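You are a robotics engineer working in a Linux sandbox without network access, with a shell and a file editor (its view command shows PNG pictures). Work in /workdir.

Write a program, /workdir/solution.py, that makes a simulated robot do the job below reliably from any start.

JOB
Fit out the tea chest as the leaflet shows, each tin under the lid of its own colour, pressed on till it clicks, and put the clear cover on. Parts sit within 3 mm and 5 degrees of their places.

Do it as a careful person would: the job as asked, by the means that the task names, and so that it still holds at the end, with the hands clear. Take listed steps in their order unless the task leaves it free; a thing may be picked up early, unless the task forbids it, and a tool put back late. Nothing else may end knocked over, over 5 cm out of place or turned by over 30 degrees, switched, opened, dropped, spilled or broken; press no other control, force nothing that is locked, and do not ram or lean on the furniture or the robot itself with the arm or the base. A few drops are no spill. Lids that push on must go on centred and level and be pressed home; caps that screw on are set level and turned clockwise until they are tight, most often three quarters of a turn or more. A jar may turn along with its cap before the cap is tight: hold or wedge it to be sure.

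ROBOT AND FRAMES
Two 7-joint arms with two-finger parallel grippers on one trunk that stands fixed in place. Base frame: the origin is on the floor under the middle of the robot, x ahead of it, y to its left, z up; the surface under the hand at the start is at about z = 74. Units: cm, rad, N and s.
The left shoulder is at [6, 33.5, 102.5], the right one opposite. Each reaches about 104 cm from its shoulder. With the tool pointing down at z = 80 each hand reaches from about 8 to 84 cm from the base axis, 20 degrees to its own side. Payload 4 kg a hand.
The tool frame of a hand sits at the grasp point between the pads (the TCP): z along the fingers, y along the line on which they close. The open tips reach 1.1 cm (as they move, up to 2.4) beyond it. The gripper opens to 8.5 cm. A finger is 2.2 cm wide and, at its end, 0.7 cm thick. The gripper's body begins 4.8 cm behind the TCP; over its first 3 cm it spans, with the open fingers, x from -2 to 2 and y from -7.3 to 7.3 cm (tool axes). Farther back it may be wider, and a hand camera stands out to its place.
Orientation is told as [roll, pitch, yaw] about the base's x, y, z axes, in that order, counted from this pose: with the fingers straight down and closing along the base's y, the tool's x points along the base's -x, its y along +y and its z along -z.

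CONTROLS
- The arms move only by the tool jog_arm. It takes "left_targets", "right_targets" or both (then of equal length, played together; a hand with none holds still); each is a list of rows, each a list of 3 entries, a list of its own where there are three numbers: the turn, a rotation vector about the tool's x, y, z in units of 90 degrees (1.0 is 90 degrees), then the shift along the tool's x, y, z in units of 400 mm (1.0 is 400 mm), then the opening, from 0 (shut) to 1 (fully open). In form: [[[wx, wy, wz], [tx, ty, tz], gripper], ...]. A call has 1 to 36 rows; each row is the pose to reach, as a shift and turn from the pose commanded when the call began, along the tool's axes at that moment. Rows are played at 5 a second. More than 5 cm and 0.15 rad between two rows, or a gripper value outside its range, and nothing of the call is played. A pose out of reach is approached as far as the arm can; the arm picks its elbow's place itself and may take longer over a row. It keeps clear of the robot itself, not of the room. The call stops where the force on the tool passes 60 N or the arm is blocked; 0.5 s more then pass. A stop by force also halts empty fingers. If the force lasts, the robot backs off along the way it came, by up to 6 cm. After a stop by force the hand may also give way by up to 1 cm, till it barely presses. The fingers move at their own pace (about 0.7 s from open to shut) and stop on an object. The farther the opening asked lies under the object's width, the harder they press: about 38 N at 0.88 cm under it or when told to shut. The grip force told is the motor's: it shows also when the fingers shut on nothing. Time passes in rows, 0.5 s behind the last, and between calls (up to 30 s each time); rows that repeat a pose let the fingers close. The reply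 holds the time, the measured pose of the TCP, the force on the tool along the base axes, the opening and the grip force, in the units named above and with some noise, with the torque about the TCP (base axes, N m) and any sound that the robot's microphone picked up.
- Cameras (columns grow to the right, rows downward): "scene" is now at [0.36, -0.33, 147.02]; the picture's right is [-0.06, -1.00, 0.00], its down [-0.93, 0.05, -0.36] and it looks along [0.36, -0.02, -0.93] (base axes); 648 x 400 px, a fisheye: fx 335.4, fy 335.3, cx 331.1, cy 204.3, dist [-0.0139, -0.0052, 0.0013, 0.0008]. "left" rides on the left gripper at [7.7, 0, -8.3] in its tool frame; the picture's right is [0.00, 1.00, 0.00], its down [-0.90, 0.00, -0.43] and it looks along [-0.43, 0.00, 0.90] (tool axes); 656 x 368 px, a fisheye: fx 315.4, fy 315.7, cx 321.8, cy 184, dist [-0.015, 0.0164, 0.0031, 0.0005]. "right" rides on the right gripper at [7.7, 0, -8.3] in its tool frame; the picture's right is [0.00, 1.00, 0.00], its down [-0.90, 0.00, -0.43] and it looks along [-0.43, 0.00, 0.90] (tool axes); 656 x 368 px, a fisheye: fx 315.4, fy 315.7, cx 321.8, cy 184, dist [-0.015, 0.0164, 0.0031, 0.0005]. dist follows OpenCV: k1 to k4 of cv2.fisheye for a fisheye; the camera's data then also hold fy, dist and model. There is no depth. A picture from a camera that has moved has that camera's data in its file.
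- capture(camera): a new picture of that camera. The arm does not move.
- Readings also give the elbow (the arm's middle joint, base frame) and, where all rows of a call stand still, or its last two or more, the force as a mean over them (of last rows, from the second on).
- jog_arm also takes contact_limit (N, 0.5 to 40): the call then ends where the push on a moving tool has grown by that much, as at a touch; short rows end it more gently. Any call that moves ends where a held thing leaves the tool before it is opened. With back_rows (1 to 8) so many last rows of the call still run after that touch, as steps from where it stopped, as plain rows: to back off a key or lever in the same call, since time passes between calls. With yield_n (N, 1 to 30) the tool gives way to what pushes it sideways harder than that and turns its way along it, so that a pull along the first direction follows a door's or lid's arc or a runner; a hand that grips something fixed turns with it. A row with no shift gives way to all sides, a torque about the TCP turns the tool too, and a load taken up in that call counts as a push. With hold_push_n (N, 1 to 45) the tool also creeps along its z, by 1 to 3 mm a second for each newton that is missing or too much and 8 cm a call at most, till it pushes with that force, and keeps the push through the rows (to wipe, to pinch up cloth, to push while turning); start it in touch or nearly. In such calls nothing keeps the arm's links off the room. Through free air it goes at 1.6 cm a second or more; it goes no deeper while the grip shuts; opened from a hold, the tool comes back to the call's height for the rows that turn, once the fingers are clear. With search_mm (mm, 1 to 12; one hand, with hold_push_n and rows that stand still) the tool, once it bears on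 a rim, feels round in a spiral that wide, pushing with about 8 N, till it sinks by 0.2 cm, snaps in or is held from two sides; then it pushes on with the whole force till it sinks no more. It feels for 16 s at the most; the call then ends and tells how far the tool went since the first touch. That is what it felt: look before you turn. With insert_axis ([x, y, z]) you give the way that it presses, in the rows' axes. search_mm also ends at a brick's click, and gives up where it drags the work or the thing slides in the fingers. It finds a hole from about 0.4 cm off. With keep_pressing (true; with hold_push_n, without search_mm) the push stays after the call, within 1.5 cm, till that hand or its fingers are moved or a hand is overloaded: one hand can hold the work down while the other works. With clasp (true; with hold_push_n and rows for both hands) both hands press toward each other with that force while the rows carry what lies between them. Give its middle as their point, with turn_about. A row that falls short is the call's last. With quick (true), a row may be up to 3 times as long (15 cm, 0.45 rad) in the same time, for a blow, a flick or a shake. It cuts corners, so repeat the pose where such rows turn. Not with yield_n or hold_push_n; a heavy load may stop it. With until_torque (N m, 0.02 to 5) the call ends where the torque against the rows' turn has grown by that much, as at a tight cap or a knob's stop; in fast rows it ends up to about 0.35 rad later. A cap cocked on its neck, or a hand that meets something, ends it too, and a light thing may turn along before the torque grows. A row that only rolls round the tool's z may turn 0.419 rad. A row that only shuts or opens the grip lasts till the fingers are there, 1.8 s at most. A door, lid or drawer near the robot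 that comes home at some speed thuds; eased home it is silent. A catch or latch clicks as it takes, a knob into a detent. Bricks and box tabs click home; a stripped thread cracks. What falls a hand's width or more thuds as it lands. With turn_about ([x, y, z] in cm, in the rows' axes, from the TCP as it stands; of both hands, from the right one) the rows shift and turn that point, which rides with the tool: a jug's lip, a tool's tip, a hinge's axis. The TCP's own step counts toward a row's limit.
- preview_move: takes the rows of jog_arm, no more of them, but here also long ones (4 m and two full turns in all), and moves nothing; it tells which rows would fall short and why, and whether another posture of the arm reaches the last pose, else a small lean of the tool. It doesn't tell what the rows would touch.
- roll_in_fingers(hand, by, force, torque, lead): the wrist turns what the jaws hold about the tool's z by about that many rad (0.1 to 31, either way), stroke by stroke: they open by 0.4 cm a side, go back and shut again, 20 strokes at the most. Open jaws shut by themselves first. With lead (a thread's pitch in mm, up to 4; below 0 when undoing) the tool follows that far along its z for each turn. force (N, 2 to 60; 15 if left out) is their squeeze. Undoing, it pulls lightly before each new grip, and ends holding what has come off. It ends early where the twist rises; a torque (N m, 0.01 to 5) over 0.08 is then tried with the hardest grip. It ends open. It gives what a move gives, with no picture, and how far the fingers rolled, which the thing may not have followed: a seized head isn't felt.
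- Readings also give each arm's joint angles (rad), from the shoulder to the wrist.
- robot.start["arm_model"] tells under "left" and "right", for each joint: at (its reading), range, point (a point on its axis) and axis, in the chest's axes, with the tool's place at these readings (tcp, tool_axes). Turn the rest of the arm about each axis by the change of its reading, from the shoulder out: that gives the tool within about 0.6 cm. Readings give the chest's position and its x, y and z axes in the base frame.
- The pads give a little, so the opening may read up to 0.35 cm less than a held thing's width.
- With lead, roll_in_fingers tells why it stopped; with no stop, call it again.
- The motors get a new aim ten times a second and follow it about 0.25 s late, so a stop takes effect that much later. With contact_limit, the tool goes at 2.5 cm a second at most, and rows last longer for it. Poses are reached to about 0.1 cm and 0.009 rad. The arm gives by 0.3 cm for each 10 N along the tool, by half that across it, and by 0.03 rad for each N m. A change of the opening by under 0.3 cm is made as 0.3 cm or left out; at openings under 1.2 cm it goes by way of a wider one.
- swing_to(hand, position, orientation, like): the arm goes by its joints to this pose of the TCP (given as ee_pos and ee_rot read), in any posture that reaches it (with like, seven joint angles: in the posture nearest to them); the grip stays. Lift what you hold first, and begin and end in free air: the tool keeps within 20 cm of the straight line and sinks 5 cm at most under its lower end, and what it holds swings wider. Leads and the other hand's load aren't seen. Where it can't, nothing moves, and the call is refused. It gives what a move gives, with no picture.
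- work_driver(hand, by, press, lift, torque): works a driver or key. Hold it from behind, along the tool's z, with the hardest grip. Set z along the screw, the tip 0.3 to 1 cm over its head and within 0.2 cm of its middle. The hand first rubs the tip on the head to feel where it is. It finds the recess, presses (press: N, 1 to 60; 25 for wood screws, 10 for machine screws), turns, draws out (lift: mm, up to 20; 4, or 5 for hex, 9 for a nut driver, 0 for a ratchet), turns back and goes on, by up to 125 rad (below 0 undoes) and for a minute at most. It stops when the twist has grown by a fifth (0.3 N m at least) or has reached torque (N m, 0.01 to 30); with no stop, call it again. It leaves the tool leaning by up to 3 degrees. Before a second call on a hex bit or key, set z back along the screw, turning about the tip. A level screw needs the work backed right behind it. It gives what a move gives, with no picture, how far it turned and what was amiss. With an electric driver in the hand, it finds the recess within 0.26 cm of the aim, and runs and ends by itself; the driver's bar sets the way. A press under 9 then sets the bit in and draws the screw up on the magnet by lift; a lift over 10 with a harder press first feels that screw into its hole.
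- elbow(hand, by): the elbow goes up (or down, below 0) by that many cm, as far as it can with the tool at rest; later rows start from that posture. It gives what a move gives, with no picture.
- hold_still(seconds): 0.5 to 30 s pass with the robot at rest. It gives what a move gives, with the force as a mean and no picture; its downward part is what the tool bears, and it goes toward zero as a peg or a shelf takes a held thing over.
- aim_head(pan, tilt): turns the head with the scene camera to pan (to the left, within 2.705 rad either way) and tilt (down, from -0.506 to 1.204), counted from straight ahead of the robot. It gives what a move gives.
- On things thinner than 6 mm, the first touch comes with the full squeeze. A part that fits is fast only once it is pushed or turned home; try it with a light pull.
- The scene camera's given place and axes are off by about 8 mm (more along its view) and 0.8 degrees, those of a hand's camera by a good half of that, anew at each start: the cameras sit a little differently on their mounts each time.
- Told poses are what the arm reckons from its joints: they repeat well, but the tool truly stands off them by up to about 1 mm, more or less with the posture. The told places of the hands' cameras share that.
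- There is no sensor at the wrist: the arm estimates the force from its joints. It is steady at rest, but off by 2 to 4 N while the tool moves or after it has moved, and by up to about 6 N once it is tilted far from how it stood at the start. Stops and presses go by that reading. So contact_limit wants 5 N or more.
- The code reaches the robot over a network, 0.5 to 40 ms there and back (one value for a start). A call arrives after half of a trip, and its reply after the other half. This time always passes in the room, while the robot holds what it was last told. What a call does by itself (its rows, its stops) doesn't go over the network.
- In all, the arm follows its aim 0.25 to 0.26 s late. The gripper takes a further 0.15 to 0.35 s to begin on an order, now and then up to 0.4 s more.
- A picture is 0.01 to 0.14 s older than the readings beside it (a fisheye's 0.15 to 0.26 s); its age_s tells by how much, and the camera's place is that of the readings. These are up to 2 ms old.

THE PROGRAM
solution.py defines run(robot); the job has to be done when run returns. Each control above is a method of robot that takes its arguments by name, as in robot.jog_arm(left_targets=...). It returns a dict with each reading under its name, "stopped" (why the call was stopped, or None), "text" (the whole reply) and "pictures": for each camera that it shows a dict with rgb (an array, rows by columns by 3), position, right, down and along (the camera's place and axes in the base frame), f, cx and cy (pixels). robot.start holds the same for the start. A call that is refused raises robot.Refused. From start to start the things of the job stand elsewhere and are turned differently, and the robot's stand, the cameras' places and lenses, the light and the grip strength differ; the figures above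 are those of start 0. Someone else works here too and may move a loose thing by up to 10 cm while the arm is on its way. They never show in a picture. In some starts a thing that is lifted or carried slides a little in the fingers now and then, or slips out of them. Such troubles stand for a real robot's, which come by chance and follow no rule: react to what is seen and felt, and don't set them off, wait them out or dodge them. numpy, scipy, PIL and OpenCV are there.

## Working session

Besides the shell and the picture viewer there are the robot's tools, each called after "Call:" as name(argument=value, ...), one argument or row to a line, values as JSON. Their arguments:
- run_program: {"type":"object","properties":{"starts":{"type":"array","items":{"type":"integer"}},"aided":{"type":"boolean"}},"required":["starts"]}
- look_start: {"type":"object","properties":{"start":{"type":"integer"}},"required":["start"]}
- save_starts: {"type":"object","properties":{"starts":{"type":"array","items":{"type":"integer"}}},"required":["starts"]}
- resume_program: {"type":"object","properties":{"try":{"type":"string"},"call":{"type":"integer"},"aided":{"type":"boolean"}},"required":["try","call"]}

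Start 0 reads:
time_s: 0.0
left_ee_pos: [48.38, 24.72, 105.92]
left_ee_rot: [0.0, 0.0, 0.0]
left_wrist_force: [0.0, 0.0, 0.0]
left_wrist_torque: [0.0, 0.0, 0.0]
left_width: 8.52
left_finger_force: 0.0
left_joint angles: [-0.073, 0.323, -0.372, 1.45, 0.117, 1.391, 2.84]
left_elbow: [19.1, 34.49, 142.5]
right_ee_pos: [42.31, -17.99, 108.08]
right_ee_rot: [0.0, 0.0, 0.0]
right_wrist_force: [0.0, 0.0, 0.0]
right_wrist_torque: [0.0, 0.0, 0.0]
right_width: 8.52
right_finger_force: 0.1
right_joint angles: [-0.209, 0.281, -0.799, 1.504, 0.202, 1.44, 2.545]
right_elbow: [16.91, -36.09, 142.99]
chest position: [-0.02, -0.02, 102.48]
chest axes: [[1.0, 0.0, 0.0], [0.0, 1.0, 0.0], [0.0, 0.0, 1.0]]
head pan, tilt: [-0.056, 1.201]
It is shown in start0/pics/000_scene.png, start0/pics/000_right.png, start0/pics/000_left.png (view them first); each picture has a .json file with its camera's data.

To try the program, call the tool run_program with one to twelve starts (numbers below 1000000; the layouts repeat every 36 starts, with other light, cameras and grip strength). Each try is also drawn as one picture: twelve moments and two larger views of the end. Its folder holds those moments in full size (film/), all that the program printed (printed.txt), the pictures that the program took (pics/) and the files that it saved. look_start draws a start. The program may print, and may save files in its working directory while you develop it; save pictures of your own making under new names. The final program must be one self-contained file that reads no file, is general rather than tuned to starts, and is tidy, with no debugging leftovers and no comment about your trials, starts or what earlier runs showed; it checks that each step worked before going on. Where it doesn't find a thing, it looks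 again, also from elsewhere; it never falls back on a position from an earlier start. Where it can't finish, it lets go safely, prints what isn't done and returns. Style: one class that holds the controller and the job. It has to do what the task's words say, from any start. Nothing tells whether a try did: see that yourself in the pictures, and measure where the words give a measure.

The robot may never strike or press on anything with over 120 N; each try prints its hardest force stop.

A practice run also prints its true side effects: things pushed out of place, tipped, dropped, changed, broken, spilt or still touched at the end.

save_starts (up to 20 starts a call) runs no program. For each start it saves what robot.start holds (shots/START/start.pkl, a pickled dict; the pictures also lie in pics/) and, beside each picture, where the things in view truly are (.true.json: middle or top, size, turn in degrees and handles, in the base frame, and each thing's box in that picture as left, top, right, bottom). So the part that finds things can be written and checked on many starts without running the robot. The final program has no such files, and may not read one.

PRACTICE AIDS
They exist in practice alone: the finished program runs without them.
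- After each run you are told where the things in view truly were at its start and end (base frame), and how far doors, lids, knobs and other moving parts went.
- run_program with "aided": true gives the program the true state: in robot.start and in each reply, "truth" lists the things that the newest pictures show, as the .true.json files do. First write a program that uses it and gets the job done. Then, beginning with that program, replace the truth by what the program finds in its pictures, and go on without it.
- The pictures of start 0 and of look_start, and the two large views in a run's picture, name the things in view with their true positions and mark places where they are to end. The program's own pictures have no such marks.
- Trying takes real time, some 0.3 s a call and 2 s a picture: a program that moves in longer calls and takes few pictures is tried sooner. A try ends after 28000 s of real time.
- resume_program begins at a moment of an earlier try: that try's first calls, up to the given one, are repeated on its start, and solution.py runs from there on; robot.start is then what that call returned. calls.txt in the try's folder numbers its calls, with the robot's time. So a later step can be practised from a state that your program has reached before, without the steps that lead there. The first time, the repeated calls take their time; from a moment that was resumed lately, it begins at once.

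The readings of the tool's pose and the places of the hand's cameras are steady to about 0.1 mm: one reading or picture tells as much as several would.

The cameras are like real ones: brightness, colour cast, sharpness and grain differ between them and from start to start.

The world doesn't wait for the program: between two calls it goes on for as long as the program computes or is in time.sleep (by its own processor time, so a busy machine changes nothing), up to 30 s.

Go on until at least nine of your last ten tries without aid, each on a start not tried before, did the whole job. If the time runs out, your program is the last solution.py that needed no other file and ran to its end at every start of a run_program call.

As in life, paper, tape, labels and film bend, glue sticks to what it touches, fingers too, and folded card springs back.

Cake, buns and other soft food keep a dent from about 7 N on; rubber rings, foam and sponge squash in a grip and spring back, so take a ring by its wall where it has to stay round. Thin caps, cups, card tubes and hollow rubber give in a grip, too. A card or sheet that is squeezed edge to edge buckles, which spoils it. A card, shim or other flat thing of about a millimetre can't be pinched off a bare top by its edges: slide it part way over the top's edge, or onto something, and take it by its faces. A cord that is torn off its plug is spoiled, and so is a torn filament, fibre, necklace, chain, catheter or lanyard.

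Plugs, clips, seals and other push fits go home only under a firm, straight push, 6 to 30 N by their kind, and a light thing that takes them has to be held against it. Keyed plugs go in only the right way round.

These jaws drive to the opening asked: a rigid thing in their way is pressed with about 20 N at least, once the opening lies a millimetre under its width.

```bash
cd /workdir; ls -laR . | head -60; cat start0/pics/*.json; nproc; free -g; python3 -c "import cv2, scipy, numpy; print(cv2.__version__, scipy.__version__, numpy.__version__)"
```

```text
.:
total 16
drwxr-xr-x  4 agent agent 4096 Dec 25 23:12 .
drwxr-xr-x 22 root  root  4096 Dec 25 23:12 ..
drwxr-xr-x  2 agent agent 4096 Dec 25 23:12 pics
drwxr-xr-x  3 agent agent 4096 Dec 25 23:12 start0

./pics:
total 8
drwxr-xr-x 2 agent agent 4096 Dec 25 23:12 .
drwxr-xr-x 4 agent agent 4096 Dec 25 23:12 ..

./start0:
total 12
drwxr-xr-x 3 agent agent 4096 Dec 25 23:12 .
drwxr-xr-x 4 agent agent 4096 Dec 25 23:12 ..
drwxr-xr-x 2 agent agent 4096 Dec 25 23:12 pics

./start0/pics:
total 976
drwxr-xr-x 2 agent agent   4096 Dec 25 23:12 .
drwxr-xr-x 3 agent agent   4096 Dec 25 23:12 ..
-rw-r--r-- 1 agent agent    268 Jan  1  1970 000_left.json
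-rw-r--r-- 1 agent agent 311919 Jan  1  1970 000_left.png
-rw-r--r-- 1 agent agent    268 Jan  1  1970 000_right.json
-rw-r--r-- 1 agent agent 322546 Jan  1  1970 000_right.png
-rw-r--r-- 1 agent agent    271 Jan  1  1970 000_scene.json
-rw-r--r-- 1 agent agent 337556 Jan  1  1970 000_scene.png
{"position": [40.62, 24.7, 114.12], "right": [0.0004, 1.0, -0.0024], "down": [0.9031, 0.0006, 0.4295], "along": [0.4295, -0.0023, -0.9031], "f": 315.4, "cx": 321.8, "cy": 184.0, "fy": 315.7, "dist": [-0.015, 0.0164, 0.0031, 0.0005], "model": "fisheye", "age_s": 0.219}{"position": [34.6, -17.9, 116.33], "right": [0.0008, 1.0, -0.0021], "down": [0.9027, 0.0002, 0.4303], "along": [0.4303, -0.0022, -0.9027], "f": 315.4, "cx": 321.8, "cy": 184.0, "fy": 315.7, "dist": [-0.015, 0.0164, 0.0031, 0.0005], "model": "fisheye", "age_s": 0.223}{"position": [0.36, -0.33, 147.02], "right": [-0.0558, -0.9984, 0.0], "down": [-0.9306, 0.052, -0.3624], "along": [0.3618, -0.0202, -0.932], "f": 335.4, "cx": 331.1, "cy": 204.3, "fy": 335.3, "dist": [-0.0139, -0.0052, 0.0013, 0.0008], "model": "fisheye", "age_s": 0.228}2
               total        used        free      shared  buff/cache   available
Mem:               3           0           3           0           0           3
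Swap:              0           0           0
4.12.0 1.16.1 2.3.5
```

View /workdir/start0/pics/000_scene.png

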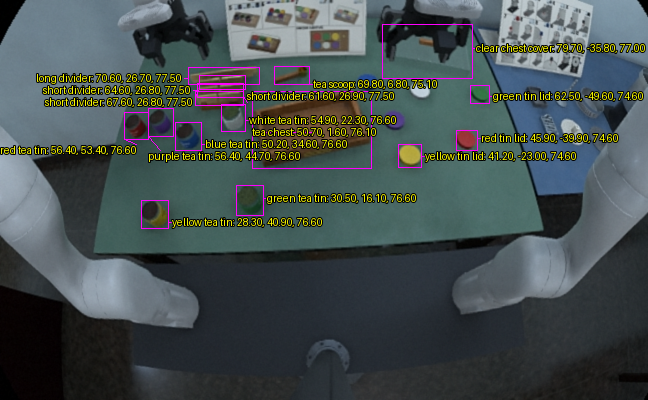

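View /workdir/start0/pics/000_right.png

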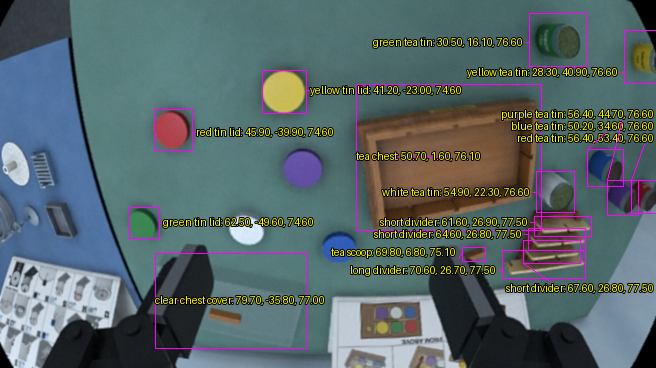

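View /workdir/start0/pics/000_left.png

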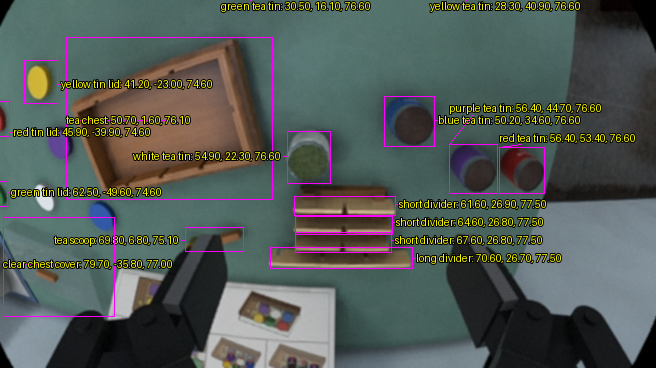

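Call:
save_starts(
  starts=[0,1,2,3,4,5,6,7,8,9,10,11],
)

```text
shots/0: start.pkl, pics/000_scene.true.json, pics/000_right.true.json, pics/000_left.true.json
shots/1: start.pkl, pics/000_scene.true.json, pics/000_right.true.json, pics/000_left.true.json
shots/2: start.pkl, pics/000_scene.true.json, pics/000_right.true.json, pics/000_left.true.json
shots/3: start.pkl, pics/000_scene.true.json, pics/000_right.true.json, pics/000_left.true.json
shots/4: start.pkl, pics/000_scene.true.json, pics/000_right.true.json, pics/000_left.true.json
shots/5: start.pkl, pics/000_scene.true.json, pics/000_right.true.json, pics/000_left.true.json
shots/6: start.pkl, pics/000_scene.true.json, pics/000_right.true.json, pics/000_left.true.json
shots/7: start.pkl, pics/000_scene.true.json, pics/000_right.true.json, pics/000_left.true.json
shots/8: start.pkl, pics/000_scene.true.json, pics/000_right.true.json, pics/000_left.true.json
shots/9: start.pkl, pics/000_scene.true.json, pics/000_right.true.json, pics/000_left.true.json
shots/10: start.pkl, pics/000_scene.true.json, pics/000_right.true.json, pics/000_left.true.json
shots/11: start.pkl, pics/000_scene.true.json, pics/000_right.true.json, pics/000_left.true.json
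```

Call:
look_start(
  start=1,
)

```text
time_s: 0.0
left_ee_pos: [48.59, 24.35, 104.13]
left_ee_rot: [0.0, 0.002, 0.002]
left_wrist_force: [0.0, 0.0, 0.0]
left_wrist_torque: [0.0, 0.0, 0.0]
left_width: 8.53
left_finger_force: 0.0
left_joint angles: [-0.072, 0.34, -0.382, 1.487, 0.127, 1.34, 2.822]
left_elbow: [19.8, 34.6, 142.2]
right_ee_pos: [48.81, -23.97, 107.33]
right_ee_rot: [0.002, -0.002, 0.004]
right_wrist_force: [0.0, 0.0, 0.0]
right_wrist_torque: [0.0, 0.0, 0.0]
right_width: 8.53
right_finger_force: 0.1
right_joint angles: [-0.492, 0.545, -1.197, 1.382, 0.503, 1.543, 2.48]
right_elbow: [24.31, -43.91, 138.79]
chest position: [0.0, 0.0, 102.47]
chest axes: [[1.0, 0.0004, 0.0], [-0.0004, 1.0, 0.0], [0.0, 0.0, 1.0]]
head pan, tilt: [-0.023, 0.976]
pictures: runs/002_start1/pics/000_scene.png, runs/002_start1/pics/000_right.png, runs/002_start1/pics/000_left.png
```

```bash
cd /workdir; ls -R shots/0 runs; cat shots/0/pics/000_scene.true.json; echo; cat shots/0/pics/000_right.true.json; python3 -c "
import pickle
d=pickle.load(open('shots/0/start.pkl','rb'))
for k,v in d.items():
    if k=='pictures':
        for c,p in v.items(): print(c,{kk:(vv if kk!='rgb' else vv.shape) for kk,vv in p.items()})
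    else: print(k,v)
"
```

```text
runs:
002_start1

runs/002_start1:
pics

runs/002_start1/pics:
000_left.json
000_left.png
000_right.json
000_right.png
000_scene.json
000_scene.png

shots/0:
pics
start.pkl

shots/0/pics:
000_left.json
000_left.png
000_left.true.json
000_right.json
000_right.png
000_right.true.json
000_scene.json
000_scene.png
000_scene.true.json
{"time_s": 0.0, "things": [{"name": "tea chest", "centre": [50.7, 1.6, 76.1], "size": [27.3, 16.1, 4.2], "yaw": -79.0, "tilt": 0, "foot_top_z": [74.0, 78.2], "box": [252, 91, 371, 168]}, {"name": "short divider", "centre": [61.6, 26.9, 77.5], "size": [13.1, 0.5, 3.4], "yaw": -91.0, "tilt": 0, "foot_top_z": [75.8, 79.2], "box": [195, 91, 243, 105]}, {"name": "short divider", "centre": [64.6, 26.8, 77.5], "size": [13.1, 0.5, 3.4], "yaw": -91.0, "tilt": 0, "foot_top_z": [75.8, 79.2], "box": [197, 83, 243, 97]}, {"name": "short divider", "centre": [67.6, 26.8, 77.5], "size": [13.1, 0.5, 3.4], "yaw": -91.0, "tilt": 0, "foot_top_z": [75.8, 79.2], "box": [199, 75, 245, 89]}, {"name": "long divider", "centre": [70.6, 26.7, 77.5], "size": [20.6, 0.5, 3.4], "yaw": -91.0, "tilt": 0, "foot_top_z": [75.8, 79.2], "box": [188, 67, 259, 84]}, {"name": "red tea tin", "centre": [56.4, 53.4, 76.6], "size": [5.2, 5.2, 5.2], "yaw": -93.0, "tilt": 0, "foot_top_z": [74.0, 79.2], "box": [124, 112, 148, 139]}, {"name": "green tea tin", "centre": [30.5, 16.1, 76.6], "size": [5.2, 5.2, 5.2], "yaw": 10.0, "tilt": 0, "foot_top_z": [74.0, 79.2], "box": [236, 185, 263, 215]}, {"name": "yellow tea tin", "centre": [28.3, 40.9, 76.6], "size": [5.2, 5.2, 5.2], "yaw": 19.0, "tilt": 0, "foot_top_z": [74.0, 79.2], "box": [141, 200, 168, 228]}, {"name": "blue tea tin", "centre": [50.2, 34.6, 76.6], "size": [5.2, 5.2, 5.2], "yaw": -108.0, "tilt": 0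, "foot_top_z": [74.0, 79.2], "box": [175, 122, 201, 150]}, {"name": "white tea tin", "centre": [54.9, 22.3, 76.6], "size": [5.2, 5.2, 5.2], "yaw": 67.0, "tilt": 0, "foot_top_z": [74.0, 79.2], "box": [221, 104, 245, 131]}, {"name": "purple tea tin", "centre": [56.4, 44.7, 76.6], "size": [5.2, 5.2, 5.2], "yaw": 112.0, "tilt": 0, "foot_top_z": [74.0, 79.2], "box": [148, 108, 173, 136]}, {"name": "tea scoop", "centre": [69.8, 6.8, 75.1], "size": [2.9, 10.0, 2.2], "yaw": -161.0, "tilt": 0, "foot_top_z": [74.0, 76.2], "box": [274, 66, 309, 84]}, {"name": "clear chest cover", "centre": [79.7, -35.8, 77.0], "size": [26.9, 15.7, 6.0], "yaw": 78.0, "tilt": 0, "foot_top_z": [74.0, 80.0], "box": [382, 24, 472, 78]}, {"name": "red tin lid", "centre": [45.9, -39.9, 74.6], "size": [5.5, 5.5, 1.3], "yaw": -133.0, "tilt": 0, "foot_top_z": [74.0, 75.3], "box": [456, 130, 477, 150]}, {"name": "green tin lid", "centre": [62.5, -49.6, 74.6], "size": [5.5, 5.5, 1.3], "yaw": 58.0, "tilt": 0, "foot_top_z": [74.0, 75.3], "box": [470, 85, 489, 103]}, {"name": "yellow tin lid", "centre": [41.2, -23.0, 74.6], "size": [5.5, 5.5, 1.3], "yaw": 61.0, "tilt": 0, "foot_top_z": [74.0, 75.3], "box": [398, 144, 421, 167]}]}
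{"time_s": 0.0, "things": [{"name": "tea chest", "centre": [50.7, 1.6, 76.1], "size": [27.3, 16.1, 4.2], "yaw": -79.0, "tilt": 0, "foot_top_z": [74.0, 78.2], "box": [356, 84, 541, 230]}, {"name": "short divider", "centre": [61.6, 26.9, 77.5], "size": [13.1, 0.5, 3.4], "yaw": -91.0, "tilt": 0, "foot_top_z": [75.8, 79.2], "box": [534, 216, 591, 236]}, {"name": "short divider", "centre": [64.6, 26.8, 77.5], "size": [13.1, 0.5, 3.4], "yaw": -91.0, "tilt": 0, "foot_top_z": [75.8, 79.2], "box": [528, 228, 585, 250]}, {"name": "short divider", "centre": [67.6, 26.8, 77.5], "size": [13.1, 0.5, 3.4], "yaw": -91.0, "tilt": 0, "foot_top_z": [75.8, 79.2], "box": [523, 240, 580, 263]}, {"name": "long divider", "centre": [70.6, 26.7, 77.5], "size": [20.6, 0.5, 3.4], "yaw": -91.0, "tilt": 0, "foot_top_z": [75.8, 79.2], "box": [502, 250, 585, 278]}, {"name": "red tea tin", "centre": [56.4, 53.4, 76.6], "size": [5.2, 5.2, 5.2], "yaw": -93.0, "tilt": 0, "foot_top_z": [74.0, 79.2], "box": [631, 180, 658, 213]}, {"name": "green tea tin", "centre": [30.5, 16.1, 76.6], "size": [5.2, 5.2, 5.2], "yaw": 10.0, "tilt": 0, "foot_top_z": [74.0, 79.2], "box": [529, 13, 586, 66]}, {"name": "yellow tea tin", "centre": [28.3, 40.9, 76.6], "size": [5.2, 5.2, 5.2], "yaw": 19.0, "tilt": 0, "foot_top_z": [74.0, 79.2], "box": [624, 30, 672, 83]}, {"name": "blue tea tin", "centre": [50.2, 34.6, 76.6], "size": [5.2, 5.2, 5.2], "yaw": -108.0, "tilt": 0, "foot_top_z": [74.0, 79.2], "box": [587, 149, 623, 186]}, {"name": "white tea tin", "centre": [54.9, 22.3, 76.6], "size": [5.2, 5.2, 5.2], "yaw": 67.0, "tilt": 0, "foot_top_z": [74.0, 79.2], "box": [536, 171, 574, 212]}, {"name": "purple tea tin", "centre": [56.4, 44.7, 76.6], "size": [5.2, 5.2, 5.2], "yaw": 112.0, "tilt": 0, "foot_top_z": [74.0, 79.2], "box": [607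, 180, 638, 215]}, {"name": "tea scoop", "centre": [69.8, 6.8, 75.1], "size": [2.9, 10.0, 2.2], "yaw": -161.0, "tilt": 0, "foot_top_z": [74.0, 76.2], "box": [462, 247, 485, 261]}, {"name": "clear chest cover", "centre": [79.7, -35.8, 77.0], "size": [26.9, 15.7, 6.0], "yaw": 78.0, "tilt": 0, "foot_top_z": [74.0, 80.0], "box": [155, 253, 307, 348]}, {"name": "red tin lid", "centre": [45.9, -39.9, 74.6], "size": [5.5, 5.5, 1.3], "yaw": -133.0, "tilt": 0, "foot_top_z": [74.0, 75.3], "box": [154, 109, 192, 150]}, {"name": "green tin lid", "centre": [62.5, -49.6, 74.6], "size": [5.5, 5.5, 1.3], "yaw": 58.0, "tilt": 0, "foot_top_z": [74.0, 75.3], "box": [129, 207, 159, 238]}, {"name": "yellow tin lid", "centre": [41.2, -23.0, 74.6], "size": [5.5, 5.5, 1.3], "yaw": 61.0, "tilt": 0, "foot_top_z": [74.0, 75.3], "box": [262, 70, 306, 113]}]}stopped None
text time_s: 0.0
left_ee_pos: [48.38, 24.72, 105.92]
left_ee_rot: [0.0, 0.0, 0.0]
left_wrist_force: [0.0, 0.0, 0.0]
left_wrist_torque: [0.0, 0.0, 0.0]
left_width: 8.52
left_finger_force: 0.0
left_joint angles: [-0.073, 0.323, -0.372, 1.45, 0.117, 1.391, 2.84]
left_elbow: [19.1, 34.49, 142.5]
right_ee_pos: [42.31, -17.99, 108.08]
right_ee_rot: [0.0, 0.0, 0.0]
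right_wrist_force: [0.0, 0.0, 0.0]
right_wrist_torque: [0.0, 0.0, 0.0]
right_width: 8.52
right_finger_force: 0.1
right_joint angles: [-0.209, 0.281, -0.799, 1.504, 0.202, 1.44, 2.545]
right_elbow: [16.91, -36.09, 142.99]
chest position: [-0.02, -0.02, 102.48]
chest axes: [[1.0, 0.0, 0.0], [0.0, 1.0, 0.0], [0.0, 0.0, 1.0]]
head pan, tilt: [-0.056, 1.201]
time_s 0.0
left_ee_pos [48.38, 24.72, 105.92]
left_ee_rot [0.0, 0.0, 0.0]
left_wrist_force [0.0, 0.0, 0.0]
left_wrist_torque [0.0, 0.0, 0.0]
left_width 8.52
left_finger_force 0.0
left_joint angles [-0.073, 0.323, -0.372, 1.45, 0.117, 1.391, 2.84]
left_elbow [19.1, 34.49, 142.5]
right_ee_pos [42.31, -17.99, 108.08]
right_ee_rot [0.0, 0.0, 0.0]
right_wrist_force [0.0, 0.0, 0.0]
right_wrist_torque [0.0, 0.0, 0.0]
right_width 8.52
right_finger_force 0.1
right_joint angles [-0.209, 0.281, -0.799, 1.504, 0.202, 1.44, 2.545]
right_elbow [16.91, -36.09, 142.99]
chest position [-0.02, -0.02, 102.48]
chest axes [[1.0, 0.0, 0.0], [0.0, 1.0, 0.0], [0.0, 0.0, 1.0]]
head pan, tilt [-0.056, 1.201]
scene {'position': array([  0.36,  -0.33, 147.02]), 'right': array([-0.0558, -0.9984,  0.    ]), 'down': array([-0.9306,  0.052 , -0.3624]), 'along': array([ 0.3618, -0.0202, -0.932 ]), 'f': 335.4, 'cx': 331.1, 'cy': 204.3, 'fy': 335.3, 'dist': array([-0.0139, -0.0052,  0.0013,  0.0008]), 'model': 'fisheye', 'age_s': 0.228, 'rgb': (400, 648, 3)}
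right {'position': array([ 34.6 , -17.9 , 116.33]), 'right': array([ 8.0e-04,  1.0e+00, -2.1e-03]), 'down': array([9.027e-01, 2.000e-04, 4.303e-01]), 'along': array([ 0.4303, -0.0022, -0.9027]), 'f': 315.4, 'cx': 321.8, 'cy': 184.0, 'fy': 315.7, 'dist': array([-0.015 ,  0.0164,  0.0031,  0.0005]), 'model': 'fisheye', 'age_s': 0.223, 'rgb': (368, 656, 3)}
left {'position': array([ 40.62,  24.7 , 114.12]), 'right': array([ 4.0e-04,  1.0e+00, -2.4e-03]), 'down': array([9.031e-01, 6.000e-04, 4.295e-01]), 'along': array([ 0.4295, -0.0023, -0.9031]), 'f': 315.4, 'cx': 321.8, 'cy': 184.0, 'fy': 315.7, 'dist': array([-0.015 ,  0.0164,  0.0031,  0.0005]), 'model': 'fisheye', 'age_s': 0.219, 'rgb': (368, 656, 3)}
arm_model {'left': {'at': [-0.07313, 0.32323, -0.37158, 1.45002, 0.11729, 1.39033, 2.83983], 'range': [[-3.05433, 3.05433], [-2.19911, 2.19911], [-3.05433, 3.05433], [0.03491, 2.53073], [-3.05433, 3.05433], [-2.04204, 2.04204], [-3.05433, 3.05433]], 'point': [[6.0, 33.0, -12.84], [5.96, 33.54, 0.0], [12.58, 34.66, 19.95], [19.07, 34.54, 39.97], [38.47, 27.83, 36.3], [48.41, 24.72, 34.4], [48.4, 24.7, 17.65]], 'axis': [[0.0, 0.0, -1.0], [-0.0731, 0.9973, 0.0], [0.3168, 0.0232, 0.9482], [0.2752, 0.9544, -0.1153], [0.9392, -0.2925, -0.1796], [0.2973, 0.9548, -0.0001], [-0.0002, -0.0001, -1.0]], 'slides': [False, False, False, False, False, False, False], 'tcp': [48.4, 24.7, 3.45], 'tool_axes': [[-1.0, 0.0001, 0.0002], [0.0001, 1.0, -0.0001], [-0.0002, -0.0001, -1.0]]}, 'right': {'at': [-0.20892, 0.28187, -0.79866, 1.50517, 0.20316, 1.43937, 2.54469], 'range': [[-3.05433, 3.05433], [-2.19911, 2.19911], [-3.05433, 3.05433], [0.03491, 2.53073], [-3.05433, 3.05433], [-2.04204, 2.04204], [-3.05433, 3.05433]], 'point': [[6.0, -33.0, -12.84], [5.89, -33.53, 0.0], [11.48, -35.36, 20.21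], [16.87, -36.05, 40.54], [33.63, -23.92, 37.95], [42.31, -18.01, 36.56], [42.31, -18.0, 19.82]], 'axis': [[0.0, 0.0, 1.0], [0.2074, 0.9783, 0.0], [-0.2721, 0.0577, -0.9605], [-0.5285, 0.8252, 0.1993], [-0.8203, -0.5569, 0.1306], [-0.5617, 0.8273, -0.0007], [-0.0007, 0.0004, 1.0]], 'slides': [False, False, False, False, False, False, False], 'tcp': [42.32, -18.0, 5.61], 'tool_axes': [[-1.0, 0.0004, -0.0007], [0.0004, 1.0, -0.0004], [0.0007, -0.0004, -1.0]]}}
```

View /workdir/runs/002_start1/pics/000_scene.png

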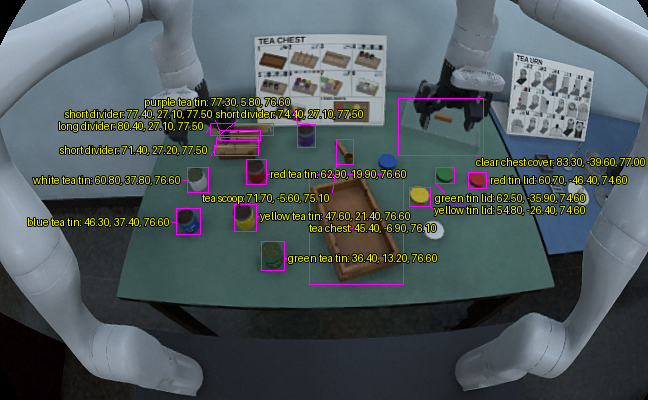

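```bash
cd /workdir; mkdir -p dev; cat > dev/sheet.py <<'E'
import pickle,sys,numpy as np,cv2
cam=sys.argv[1]; ids=[int(a) for a in sys.argv[3:]]
ims=[]
for i in ids:
    d=pickle.load(open(f'shots/{i}/start.pkl','rb'))
    im=d['pictures'][cam]['rgb'][:,:,::-1].copy()
    cv2.putText(im,str(i),(10,30),0,1,(0,255,255),2)
    ims.append(im)
while len(ims)%3: ims.append(ims[0]*0)
cv2.imwrite(sys.argv[2],np.vstack([np.hstack(ims[i:i+3]) for i in range(0,len(ims),3)]))
E
python3 dev/sheet.py scene dev/s.png 0 1 2 3 4 5 6 7 8 9 10 11
python3 - <<'E'
import json
for i in range(12):
    T={}
    for c in ['scene','left','right']:
        for t in json.load(open(f'/workdir/shots/{i}/pics/000_{c}.true.json'))['things']:
            T[(t['name'],tuple(t['centre']))]=t
    print('---',i)
    print('; '.join(f"{t['name']} {t['centre'][:2]} {t['yaw']:.0f}" + (f" {t['size']}" if ('tin' not in t['name'] or 'red' in t['name']) else '') for t in T.values()))
E
```

```text
--- 0
tea chest [50.7, 1.6] -79 [27.3, 16.1, 4.2]; short divider [61.6, 26.9] -91 [13.1, 0.5, 3.4]; short divider [64.6, 26.8] -91 [13.1, 0.5, 3.4]; short divider [67.6, 26.8] -91 [13.1, 0.5, 3.4]; long divider [70.6, 26.7] -91 [20.6, 0.5, 3.4]; red tea tin [56.4, 53.4] -93 [5.2, 5.2, 5.2]; green tea tin [30.5, 16.1] 10; yellow tea tin [28.3, 40.9] 19; blue tea tin [50.2, 34.6] -108; white tea tin [54.9, 22.3] 67; purple tea tin [56.4, 44.7] 112; tea scoop [69.8, 6.8] -161 [2.9, 10.0, 2.2]; clear chest cover [79.7, -35.8] 78 [26.9, 15.7, 6.0]; red tin lid [45.9, -39.9] -133 [5.5, 5.5, 1.3]; green tin lid [62.5, -49.6] 58; yellow tin lid [41.2, -23.0] 61
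--- 1
tea chest [45.4, -6.9] 16 [27.3, 16.1, 4.2]; short divider [71.4, 27.2] -91 [13.1, 0.5, 3.4]; short divider [74.4, 27.1] -91 [13.1, 0.5, 3.4]; short divider [77.4, 27.1] -91 [13.1, 0.5, 3.4]; long divider [80.4, 27.1] -91 [20.6, 0.5, 3.4]; red tea tin [62.9, 19.9] 146 [5.2, 5.2, 5.2]; green tea tin [36.4, 13.2] -74; yellow tea tin [47.6, 21.4] 11; blue tea tin [46.3, 37.4] -65; white tea tin [60.8, 37.8] 45; purple tea tin [77.3, 5.8] -143; tea scoop [71.7, -5.6] 114 [2.9, 10.0, 2.2]; clear chest cover [83.3, -39.6] -110 [26.9, 15.7, 6.0]; red tin lid [60.7, -46.4] 47 [5.5, 5.5, 1.3]; green tin lid [62.5, -35.9] -64; yellow tin lid [54.8, -26.4] -87
--- 2
tea chest [56.7, 1.7] -91 [27.3, 16.1, 4.2]; short divider [59.9, 35.3] -90 [13.1, 0.5, 3.4]; short divider [62.9, 35.3] -90 [13.1, 0.5, 3.4]; short divider [65.9, 35.3] -90 [13.1, 0.5, 3.4]; long divider [68.9, 35.3] -90 [20.6, 0.5, 3.4]; red tea tin [47.1, 23.7] 65 [5.2, 5.2, 5.2]; green tea tin [71.2, 11.4] 95; yellow tea tin [32.3, 32.0] 28; blue tea tin [35.5, 12.5] -63; white tea tin [74.0, 2.0] 16; purple tea tin [41.9, 39.3] 105; tea scoop [61.4, -18.1] 47 [2.9, 10.0, 2.2]; clear chest cover [79.6, -40.1] 153 [26.9, 15.7, 6.0]; red tin lid [39.7, -33.2] 17 [5.5, 5.5, 1.3]; green tin lid [48.5, -41.4] 162; yellow tin lid [49.5, -18.5] -90
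--- 3
tea chest [58.0, 3.4] -95 [27.3, 16.1, 4.2]; short divider [64.0, 31.8] -90 [13.1, 0.5, 3.4]; short divider [67.0, 31.8] -90 [13.1, 0.5, 3.4]; short divider [70.0, 31.8] -90 [13.1, 0.5, 3.4]; long divider [73.0, 31.8] -90 [20.6, 0.5, 3.4]; red tea tin [38.0, 7.6] 20 [5.2, 5.2, 5.2]; green tea tin [57.3, 25.6] -174; yellow tea tin [28.4, 24.9] -15; blue tea tin [47.0, 52.6] 179; white tea tin [54.1, 38.7] 176; purple tea tin [40.8, 22.4] -12; tea scoop [72.3, -3.2] -4 [2.9, 10.0, 2.2]; clear chest cover [74.4, -35.7] 93 [26.9, 15.7, 6.0]; red tin lid [58.8, -28.3] 83 [5.5, 5.5, 1.3]; green tin lid [49.1, -33.8] -132; yellow tin lid [36.6, -3.6] -103
--- 4
tea chest [62.5, -3.0] -90 [27.3, 16.1, 4.2]; short divider [71.1, 22.8] -90 [13.1, 0.5, 3.4]; short divider [74.1, 22.8] -90 [13.1, 0.5, 3.4]; short divider [77.1, 22.7] -90 [13.1, 0.5, 3.4]; long divider [80.1, 22.7] -90 [20.6, 0.5, 3.4]; red tea tin [63.9, 36.8] 146 [5.2, 5.2, 5.2]; green tea tin [61.0, 26.0] 156; yellow tea tin [44.8, 47.5] -56; blue tea tin [53.6, 38.2] -126; white tea tin [40.3, 23.1] -76; purple tea tin [42.1, 5.1] -145; tea scoop [53.4, -26.6] -10 [2.9, 10.0, 2.2]; clear chest cover [84.4, -40.9] -18 [26.9, 15.7, 6.0]; red tin lid [47.9, -45.5] -4 [5.5, 5.5, 1.3]; green tin lid [59.6, -48.5] -84; yellow tin lid [42.6, -3.8] -107
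--- 5
tea chest [57.5, 2.0] -90 [27.3, 16.1, 4.2]; short divider [66.0, 32.0] -90 [13.1, 0.5, 3.4]; short divider [69.0, 32.0] -90 [13.1, 0.5, 3.4]; short divider [72.0, 32.0] -90 [13.1, 0.5, 3.4]; long divider [75.0, 32.0] -90 [20.6, 0.5, 3.4]; red tea tin [62.7, 51.5] 27 [5.2, 5.2, 5.2]; green tea tin [42.2, 14.6] -139; yellow tea tin [40.7, 42.4] -76; blue tea tin [84.8, 38.9] 132; white tea tin [53.2, 31.9] 19; purple tea tin [61.1, 20.3] -81; tea scoop [70.8, 2.3] -26 [2.9, 10.0, 2.2]; clear chest cover [80.1, -40.3] -2 [26.9, 15.7, 6.0]; red tin lid [45.0, -46.5] -10 [5.5, 5.5, 1.3]; green tin lid [58.0, -29.5] 41; yellow tin lid [44.1, 1.9] -87
--- 6
tea chest [57.4, 2.1] -86 [27.3, 16.1, 4.2]; short divider [66.2, 25.3] -87 [13.1, 0.5, 3.4]; short divider [69.2, 25.5] -87 [13.1, 0.5, 3.4]; short divider [72.2, 25.6] -87 [13.1, 0.5, 3.4]; long divider [75.2, 25.8] -87 [20.6, 0.5, 3.4]; red tea tin [72.4, -1.0] 39 [5.2, 5.2, 5.2]; green tea tin [44.4, 44.4] -113; yellow tea tin [66.8, 43.0] -179; blue tea tin [38.2, 24.7] 83; white tea tin [40.5, 15.5] -103; purple tea tin [57.2, 27.9] -75; tea scoop [83.3, 38.5] 88 [2.9, 10.0, 2.2]; clear chest cover [78.9, -35.1] -40 [26.9, 15.7, 6.0]; red tin lid [51.5, -46.5] 28 [5.5, 5.5, 1.3]; green tin lid [29.8, -26.3] -57; yellow tin lid [46.2, -22.3] 178
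--- 7
tea chest [48.6, 3.4] 174 [27.3, 16.1, 4.2]; short divider [63.2, 34.4] -95 [13.1, 0.5, 3.4]; short divider [66.2, 34.1] -95 [13.1, 0.5, 3.4]; short divider [69.2, 33.9] -95 [13.1, 0.5, 3.4]; long divider [72.2, 33.6] -95 [20.6, 0.5, 3.4]; red tea tin [47.4, 36.1] -40 [5.2, 5.2, 5.2]; green tea tin [39.0, 19.9] 119; yellow tea tin [88.5, 38.3] 72; blue tea tin [38.1, 47.2] -76; white tea tin [55.1, 26.8] 96; purple tea tin [62.2, 51.2] -115; tea scoop [70.1, 11.3] -22 [2.9, 10.0, 2.2]; clear chest cover [81.0, -25.0] 12 [26.9, 15.7, 6.0]; red tin lid [52.2, -30.2] -84 [5.5, 5.5, 1.3]; green tin lid [61.3, -22.7] 103; yellow tin lid [54.6, -40.9] -173
--- 8
tea chest [57.5, 2.0] -90 [27.3, 16.1, 4.2]; short divider [62.3, 34.7] -117 [13.1, 0.5, 3.4]; short divider [64.9, 33.4] -117 [13.1, 0.5, 3.4]; short divider [67.6, 32.0] -117 [13.1, 0.5, 3.4]; long divider [70.3, 30.7] -117 [20.6, 0.5, 3.4]; red tea tin [43.8, 12.7] 34 [5.2, 5.2, 5.2]; green tea tin [33.5, 13.5] 46; yellow tea tin [81.7, 33.3] 31; blue tea tin [46.1, 35.2] 127; white tea tin [34.9, -1.4] -129; purple tea tin [49.6, 49.0] 8; tea scoop [72.4, 10.5] -40 [2.9, 10.0, 2.2]; clear chest cover [76.5, -34.6] -122 [26.9, 15.7, 6.0]; red tin lid [38.7, -42.3] 94 [5.5, 5.5, 1.3]; green tin lid [47.9, -41.2] 2; yellow tin lid [41.4, -24.0] 14
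--- 9
tea chest [61.9, 0.4] -92 [27.3, 16.1, 4.2]; short divider [71.0, 32.0] -90 [13.1, 0.5, 3.4]; short divider [74.0, 32.0] -90 [13.1, 0.5, 3.4]; short divider [77.0, 32.0] -90 [13.1, 0.5, 3.4]; long divider [80.0, 32.0] -90 [20.6, 0.5, 3.4]; red tea tin [57.0, 23.0] -93 [5.2, 5.2, 5.2]; green tea tin [47.5, -2.5] 180; yellow tea tin [71.7, 50.9] -171; blue tea tin [59.4, 46.1] -66; white tea tin [47.1, 12.0] -56; purple tea tin [41.7, 29.4] 16; tea scoop [77.0, 8.9] 74 [2.9, 10.0, 2.2]; clear chest cover [86.4, -36.3] -137 [26.9, 15.7, 6.0]; red tin lid [53.1, -42.0] -136 [5.5, 5.5, 1.3]; green tin lid [75.9, -13.3] 40; yellow tin lid [65.5, -41.1] -163
--- 10
tea chest [40.8, -3.4] 178 [27.3, 16.1, 4.2]; short divider [70.8, 26.5] -96 [13.1, 0.5, 3.4]; short divider [73.8, 26.2] -96 [13.1, 0.5, 3.4]; short divider [76.7, 25.9] -96 [13.1, 0.5, 3.4]; long divider [79.7, 25.5] -96 [20.6, 0.5, 3.4]; red tea tin [51.7, 27.9] 19 [5.2, 5.2, 5.2]; green tea tin [59.9, 18.8] 70; yellow tea tin [50.9, 12.0] 147; blue tea tin [41.9, 34.9] -80; white tea tin [63.3, 36.5] 145; purple tea tin [72.3, 11.4] 97; tea scoop [67.0, 0.0] 117 [2.9, 10.0, 2.2]; clear chest cover [83.3, -32.7] 7 [26.9, 15.7, 6.0]; red tin lid [56.1, -33.8] -60 [5.5, 5.5, 1.3]; green tin lid [62.2, -20.4] 84; yellow tin lid [38.5, -22.2] 106
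--- 11
tea chest [44.1, -11.8] -179 [27.3, 16.1, 4.2]; short divider [56.2, 20.8] -112 [13.1, 0.5, 3.4]; short divider [59.0, 19.7] -112 [13.1, 0.5, 3.4]; short divider [61.7, 18.6] -112 [13.1, 0.5, 3.4]; long divider [64.5, 17.5] -112 [20.6, 0.5, 3.4]; red tea tin [67.0, 40.7] 94 [5.2, 5.2, 5.2]; green tea tin [73.9, 10.0] -96; yellow tea tin [40.9, 13.7] 79; blue tea tin [42.4, 38.7] 100; white tea tin [51.7, 3.8] -58; purple tea tin [37.4, 26.4] 91; tea scoop [68.7, -1.1] 12 [2.9, 10.0, 2.2]; clear chest cover [79.5, -47.1] -106 [26.9, 15.7, 6.0]; red tin lid [55.0, -26.1] -147 [5.5, 5.5, 1.3]; green tin lid [35.1, -43.2] -112; yellow tin lid [71.0, -16.5] 158
```

View /workdir/dev/s.png

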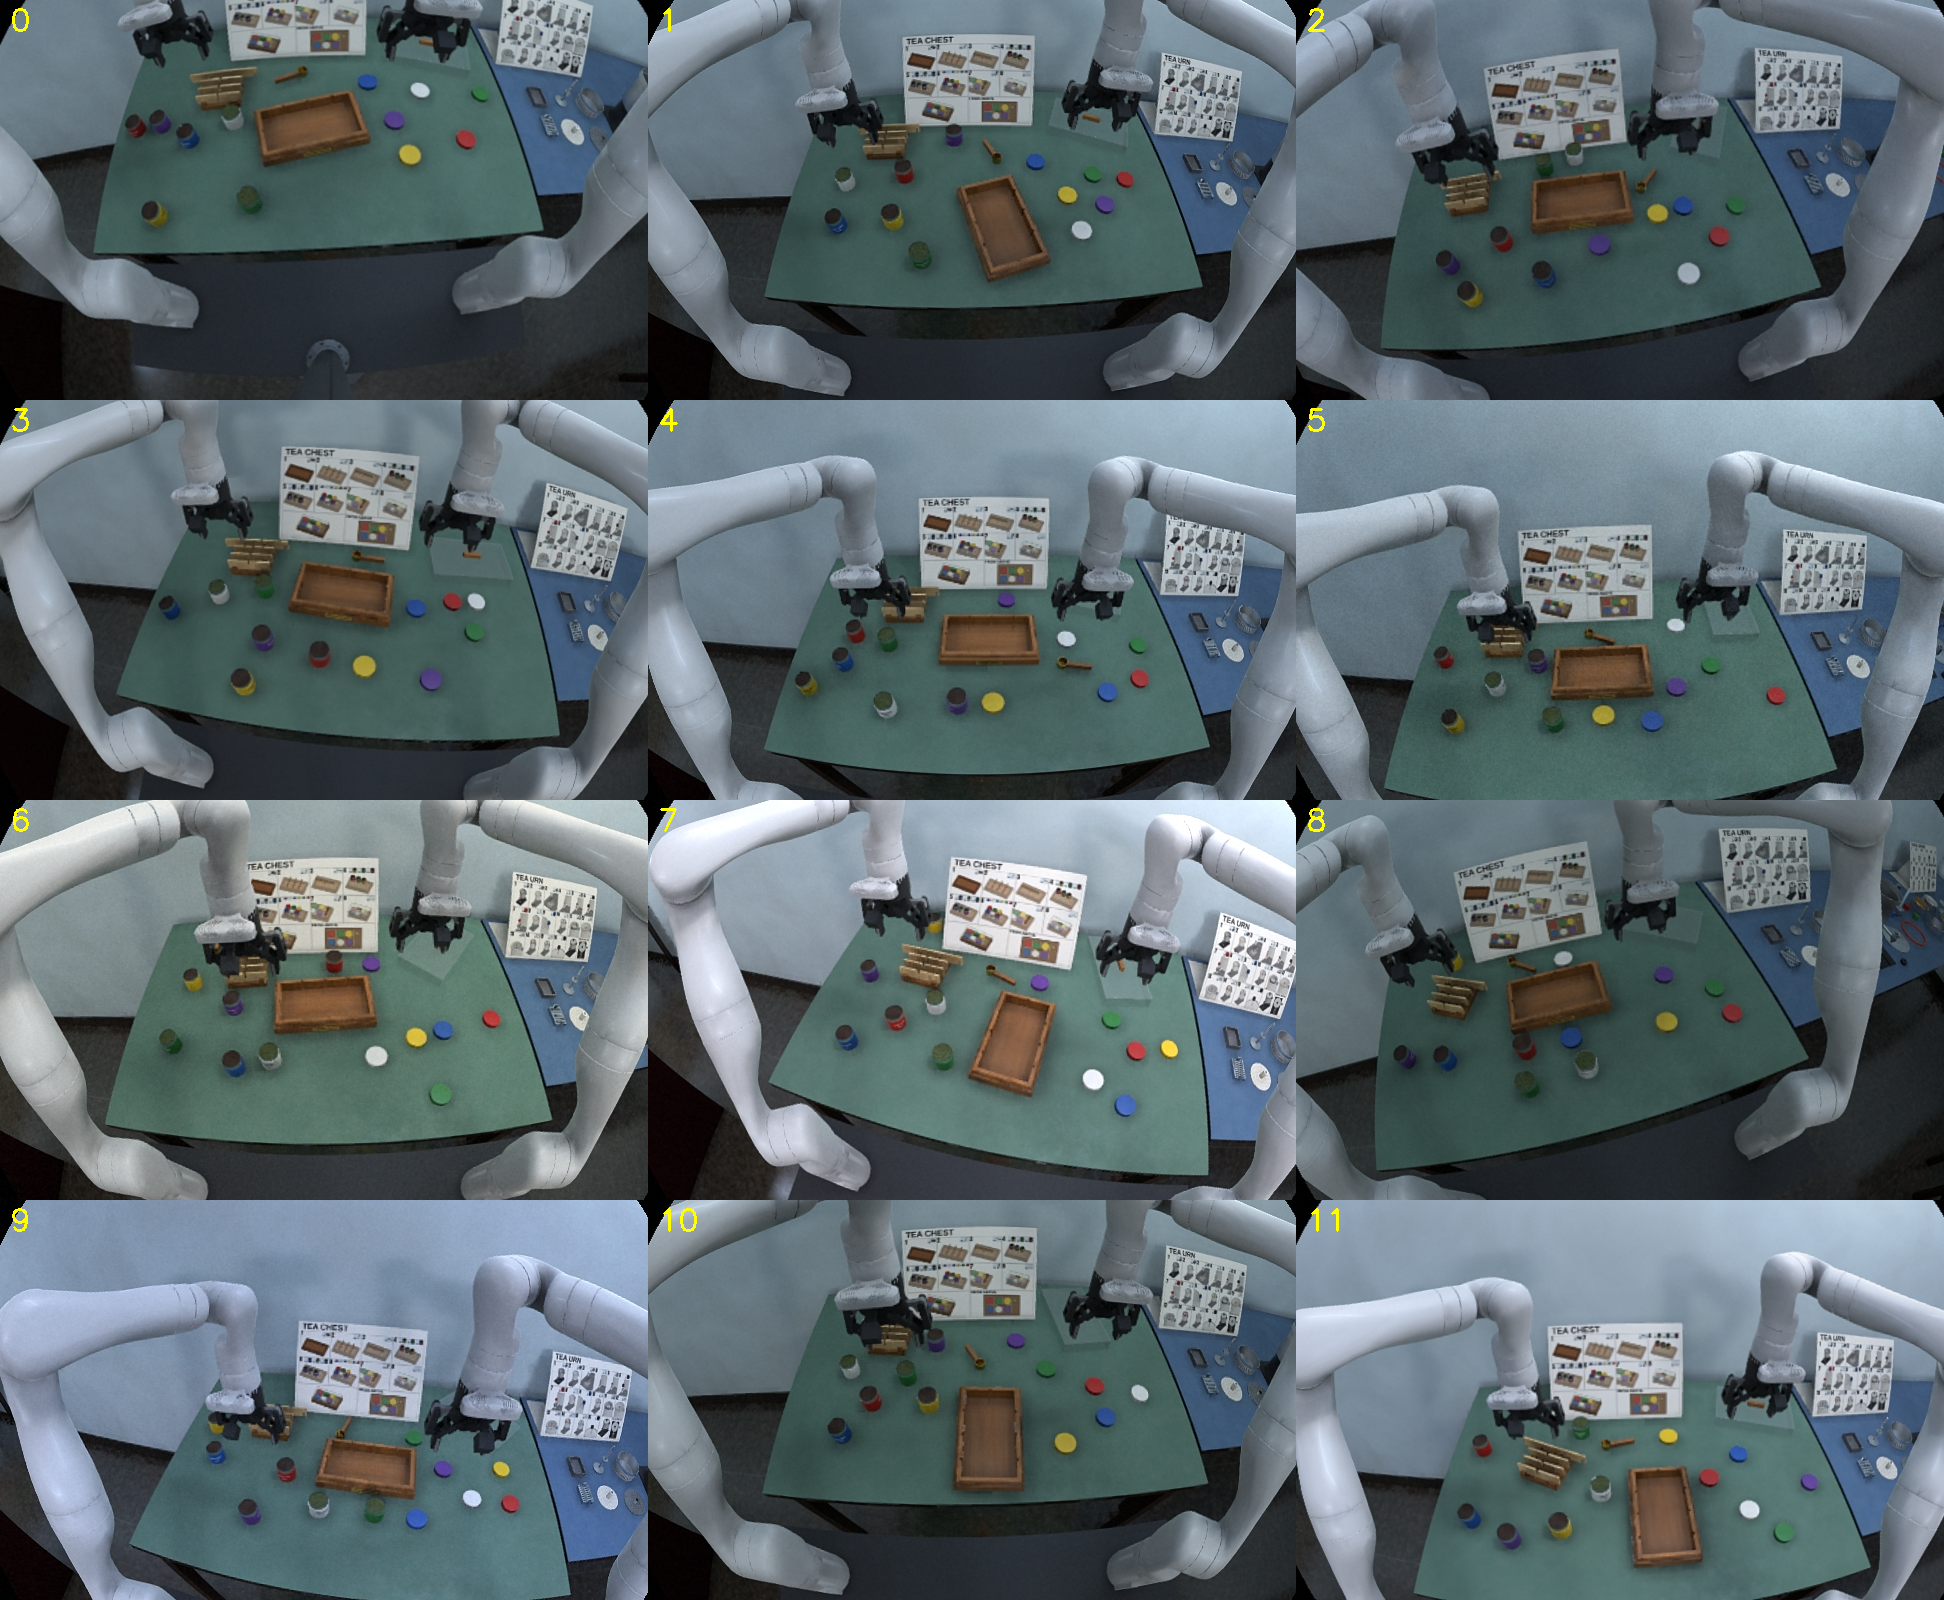

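```bash
cd /workdir; cat > dev/base.py <<'E'
import numpy as np, cv2, pickle
from scipy.spatial.transform import Rotation as Rot
R0=np.diag([-1.,1,-1])
def rot(yaw=0,pitch=0,roll=0): return Rot.from_euler('xyz',[roll,pitch,yaw]).as_matrix()@R0
class B:
    def __init__(s,robot):
        s.r=robot; s.last=robot.start; s.g={'left':1.,'right':1.}; s.n=0
    def pose(s,h):
        return np.array(s.last[h+'_ee_pos'],float), Rot.from_euler('xyz',s.last[h+'_ee_rot']).as_matrix()@R0
    def move(s,h,p,R=None,g=None,step=4.0,hold=0,**kw):
        p0,Ra=s.pose(h); p=np.array(p,float)
        if R is None: R=Ra
        if g is not None: s.g[h]=g
        w=Rot.from_matrix(Ra.T@R).as_rotvec(); t=Ra.T@(p-p0)
        n=int(max(1,np.ceil(np.linalg.norm(t)/step),np.ceil(np.linalg.norm(w)/0.14)))
        rows=[[list(w*k/n/(np.pi/2)),list(t*k/n/40),s.g[h]] for k in range(1,n+1)]
        rows+= [rows[-1]]*hold
        s.last=s.r.jog_arm(**{h+'_targets':rows},**kw)
        print(h,np.round(p,2),'->',s.last[h+'_ee_pos'],s.last[h+'_ee_rot'],'F',s.last[h+'_wrist_force'],'w',s.last[h+'_width'],s.last['stopped'],list(s.last.get('pictures',{})))
        return s.last
    def snap(s,c,name):
        r=s.r.capture(camera=c); s.last={**s.last,**r}
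        pic=r['pictures'][c]
        pickle.dump(dict(pic=pic,read={k:v for k,v in r.items() if k!='pictures'}),open(name+'.pkl','wb'))
        cv2.imwrite(name+'.png',pic['rgb'][:,:,::-1])
        return pic
E
cat dev/base.py > solution.py; cat >> solution.py <<'E'
def run(robot):
    b=B(robot)
    print(robot.start['truth'])
    r=b.move('right',[62,-15,100],rot(0,-0.6))
    print(r['text'])
    b.move('right',[66,-2,96],rot(0,-0.7)); b.snap('right','leaf_all')
    for i,(y,z) in enumerate([(-9,96),(6,96),(6,90),(-9,90)]):
        b.move('right',[76+(z-90)*0.4,y,z],rot(0,-0.7)); b.snap('right',f'leaf_{i}')
    b.move('right',[60,-10,100],rot(0,0))
    b.move('right',[54,2,92],rot(0,0.44)); b.snap('right','chest_top')
    b.move('right',[50,2,86],rot(0,0)); b.snap('right','chest_low')
    r=b.move('right',[72,3,86],rot(0,0)); b.snap('right','scoop')
    b.move('right',[72,-36,92],rot(0,0)); b.snap('right','cover')
    b.move('right',[45,-40,84],rot(0,0)); b.snap('right','lid')
    b.move('left',[64,27,88],rot(0,0)); b.snap('left','rack')
    b.move('left',[58,27,88],rot(0,-0.4)); b.snap('left','rack2')
    b.move('left',[50,35,88],rot(0,0)); b.snap('left','tin')
    print(b.last['text'])
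E
```

```text
(no output)
```

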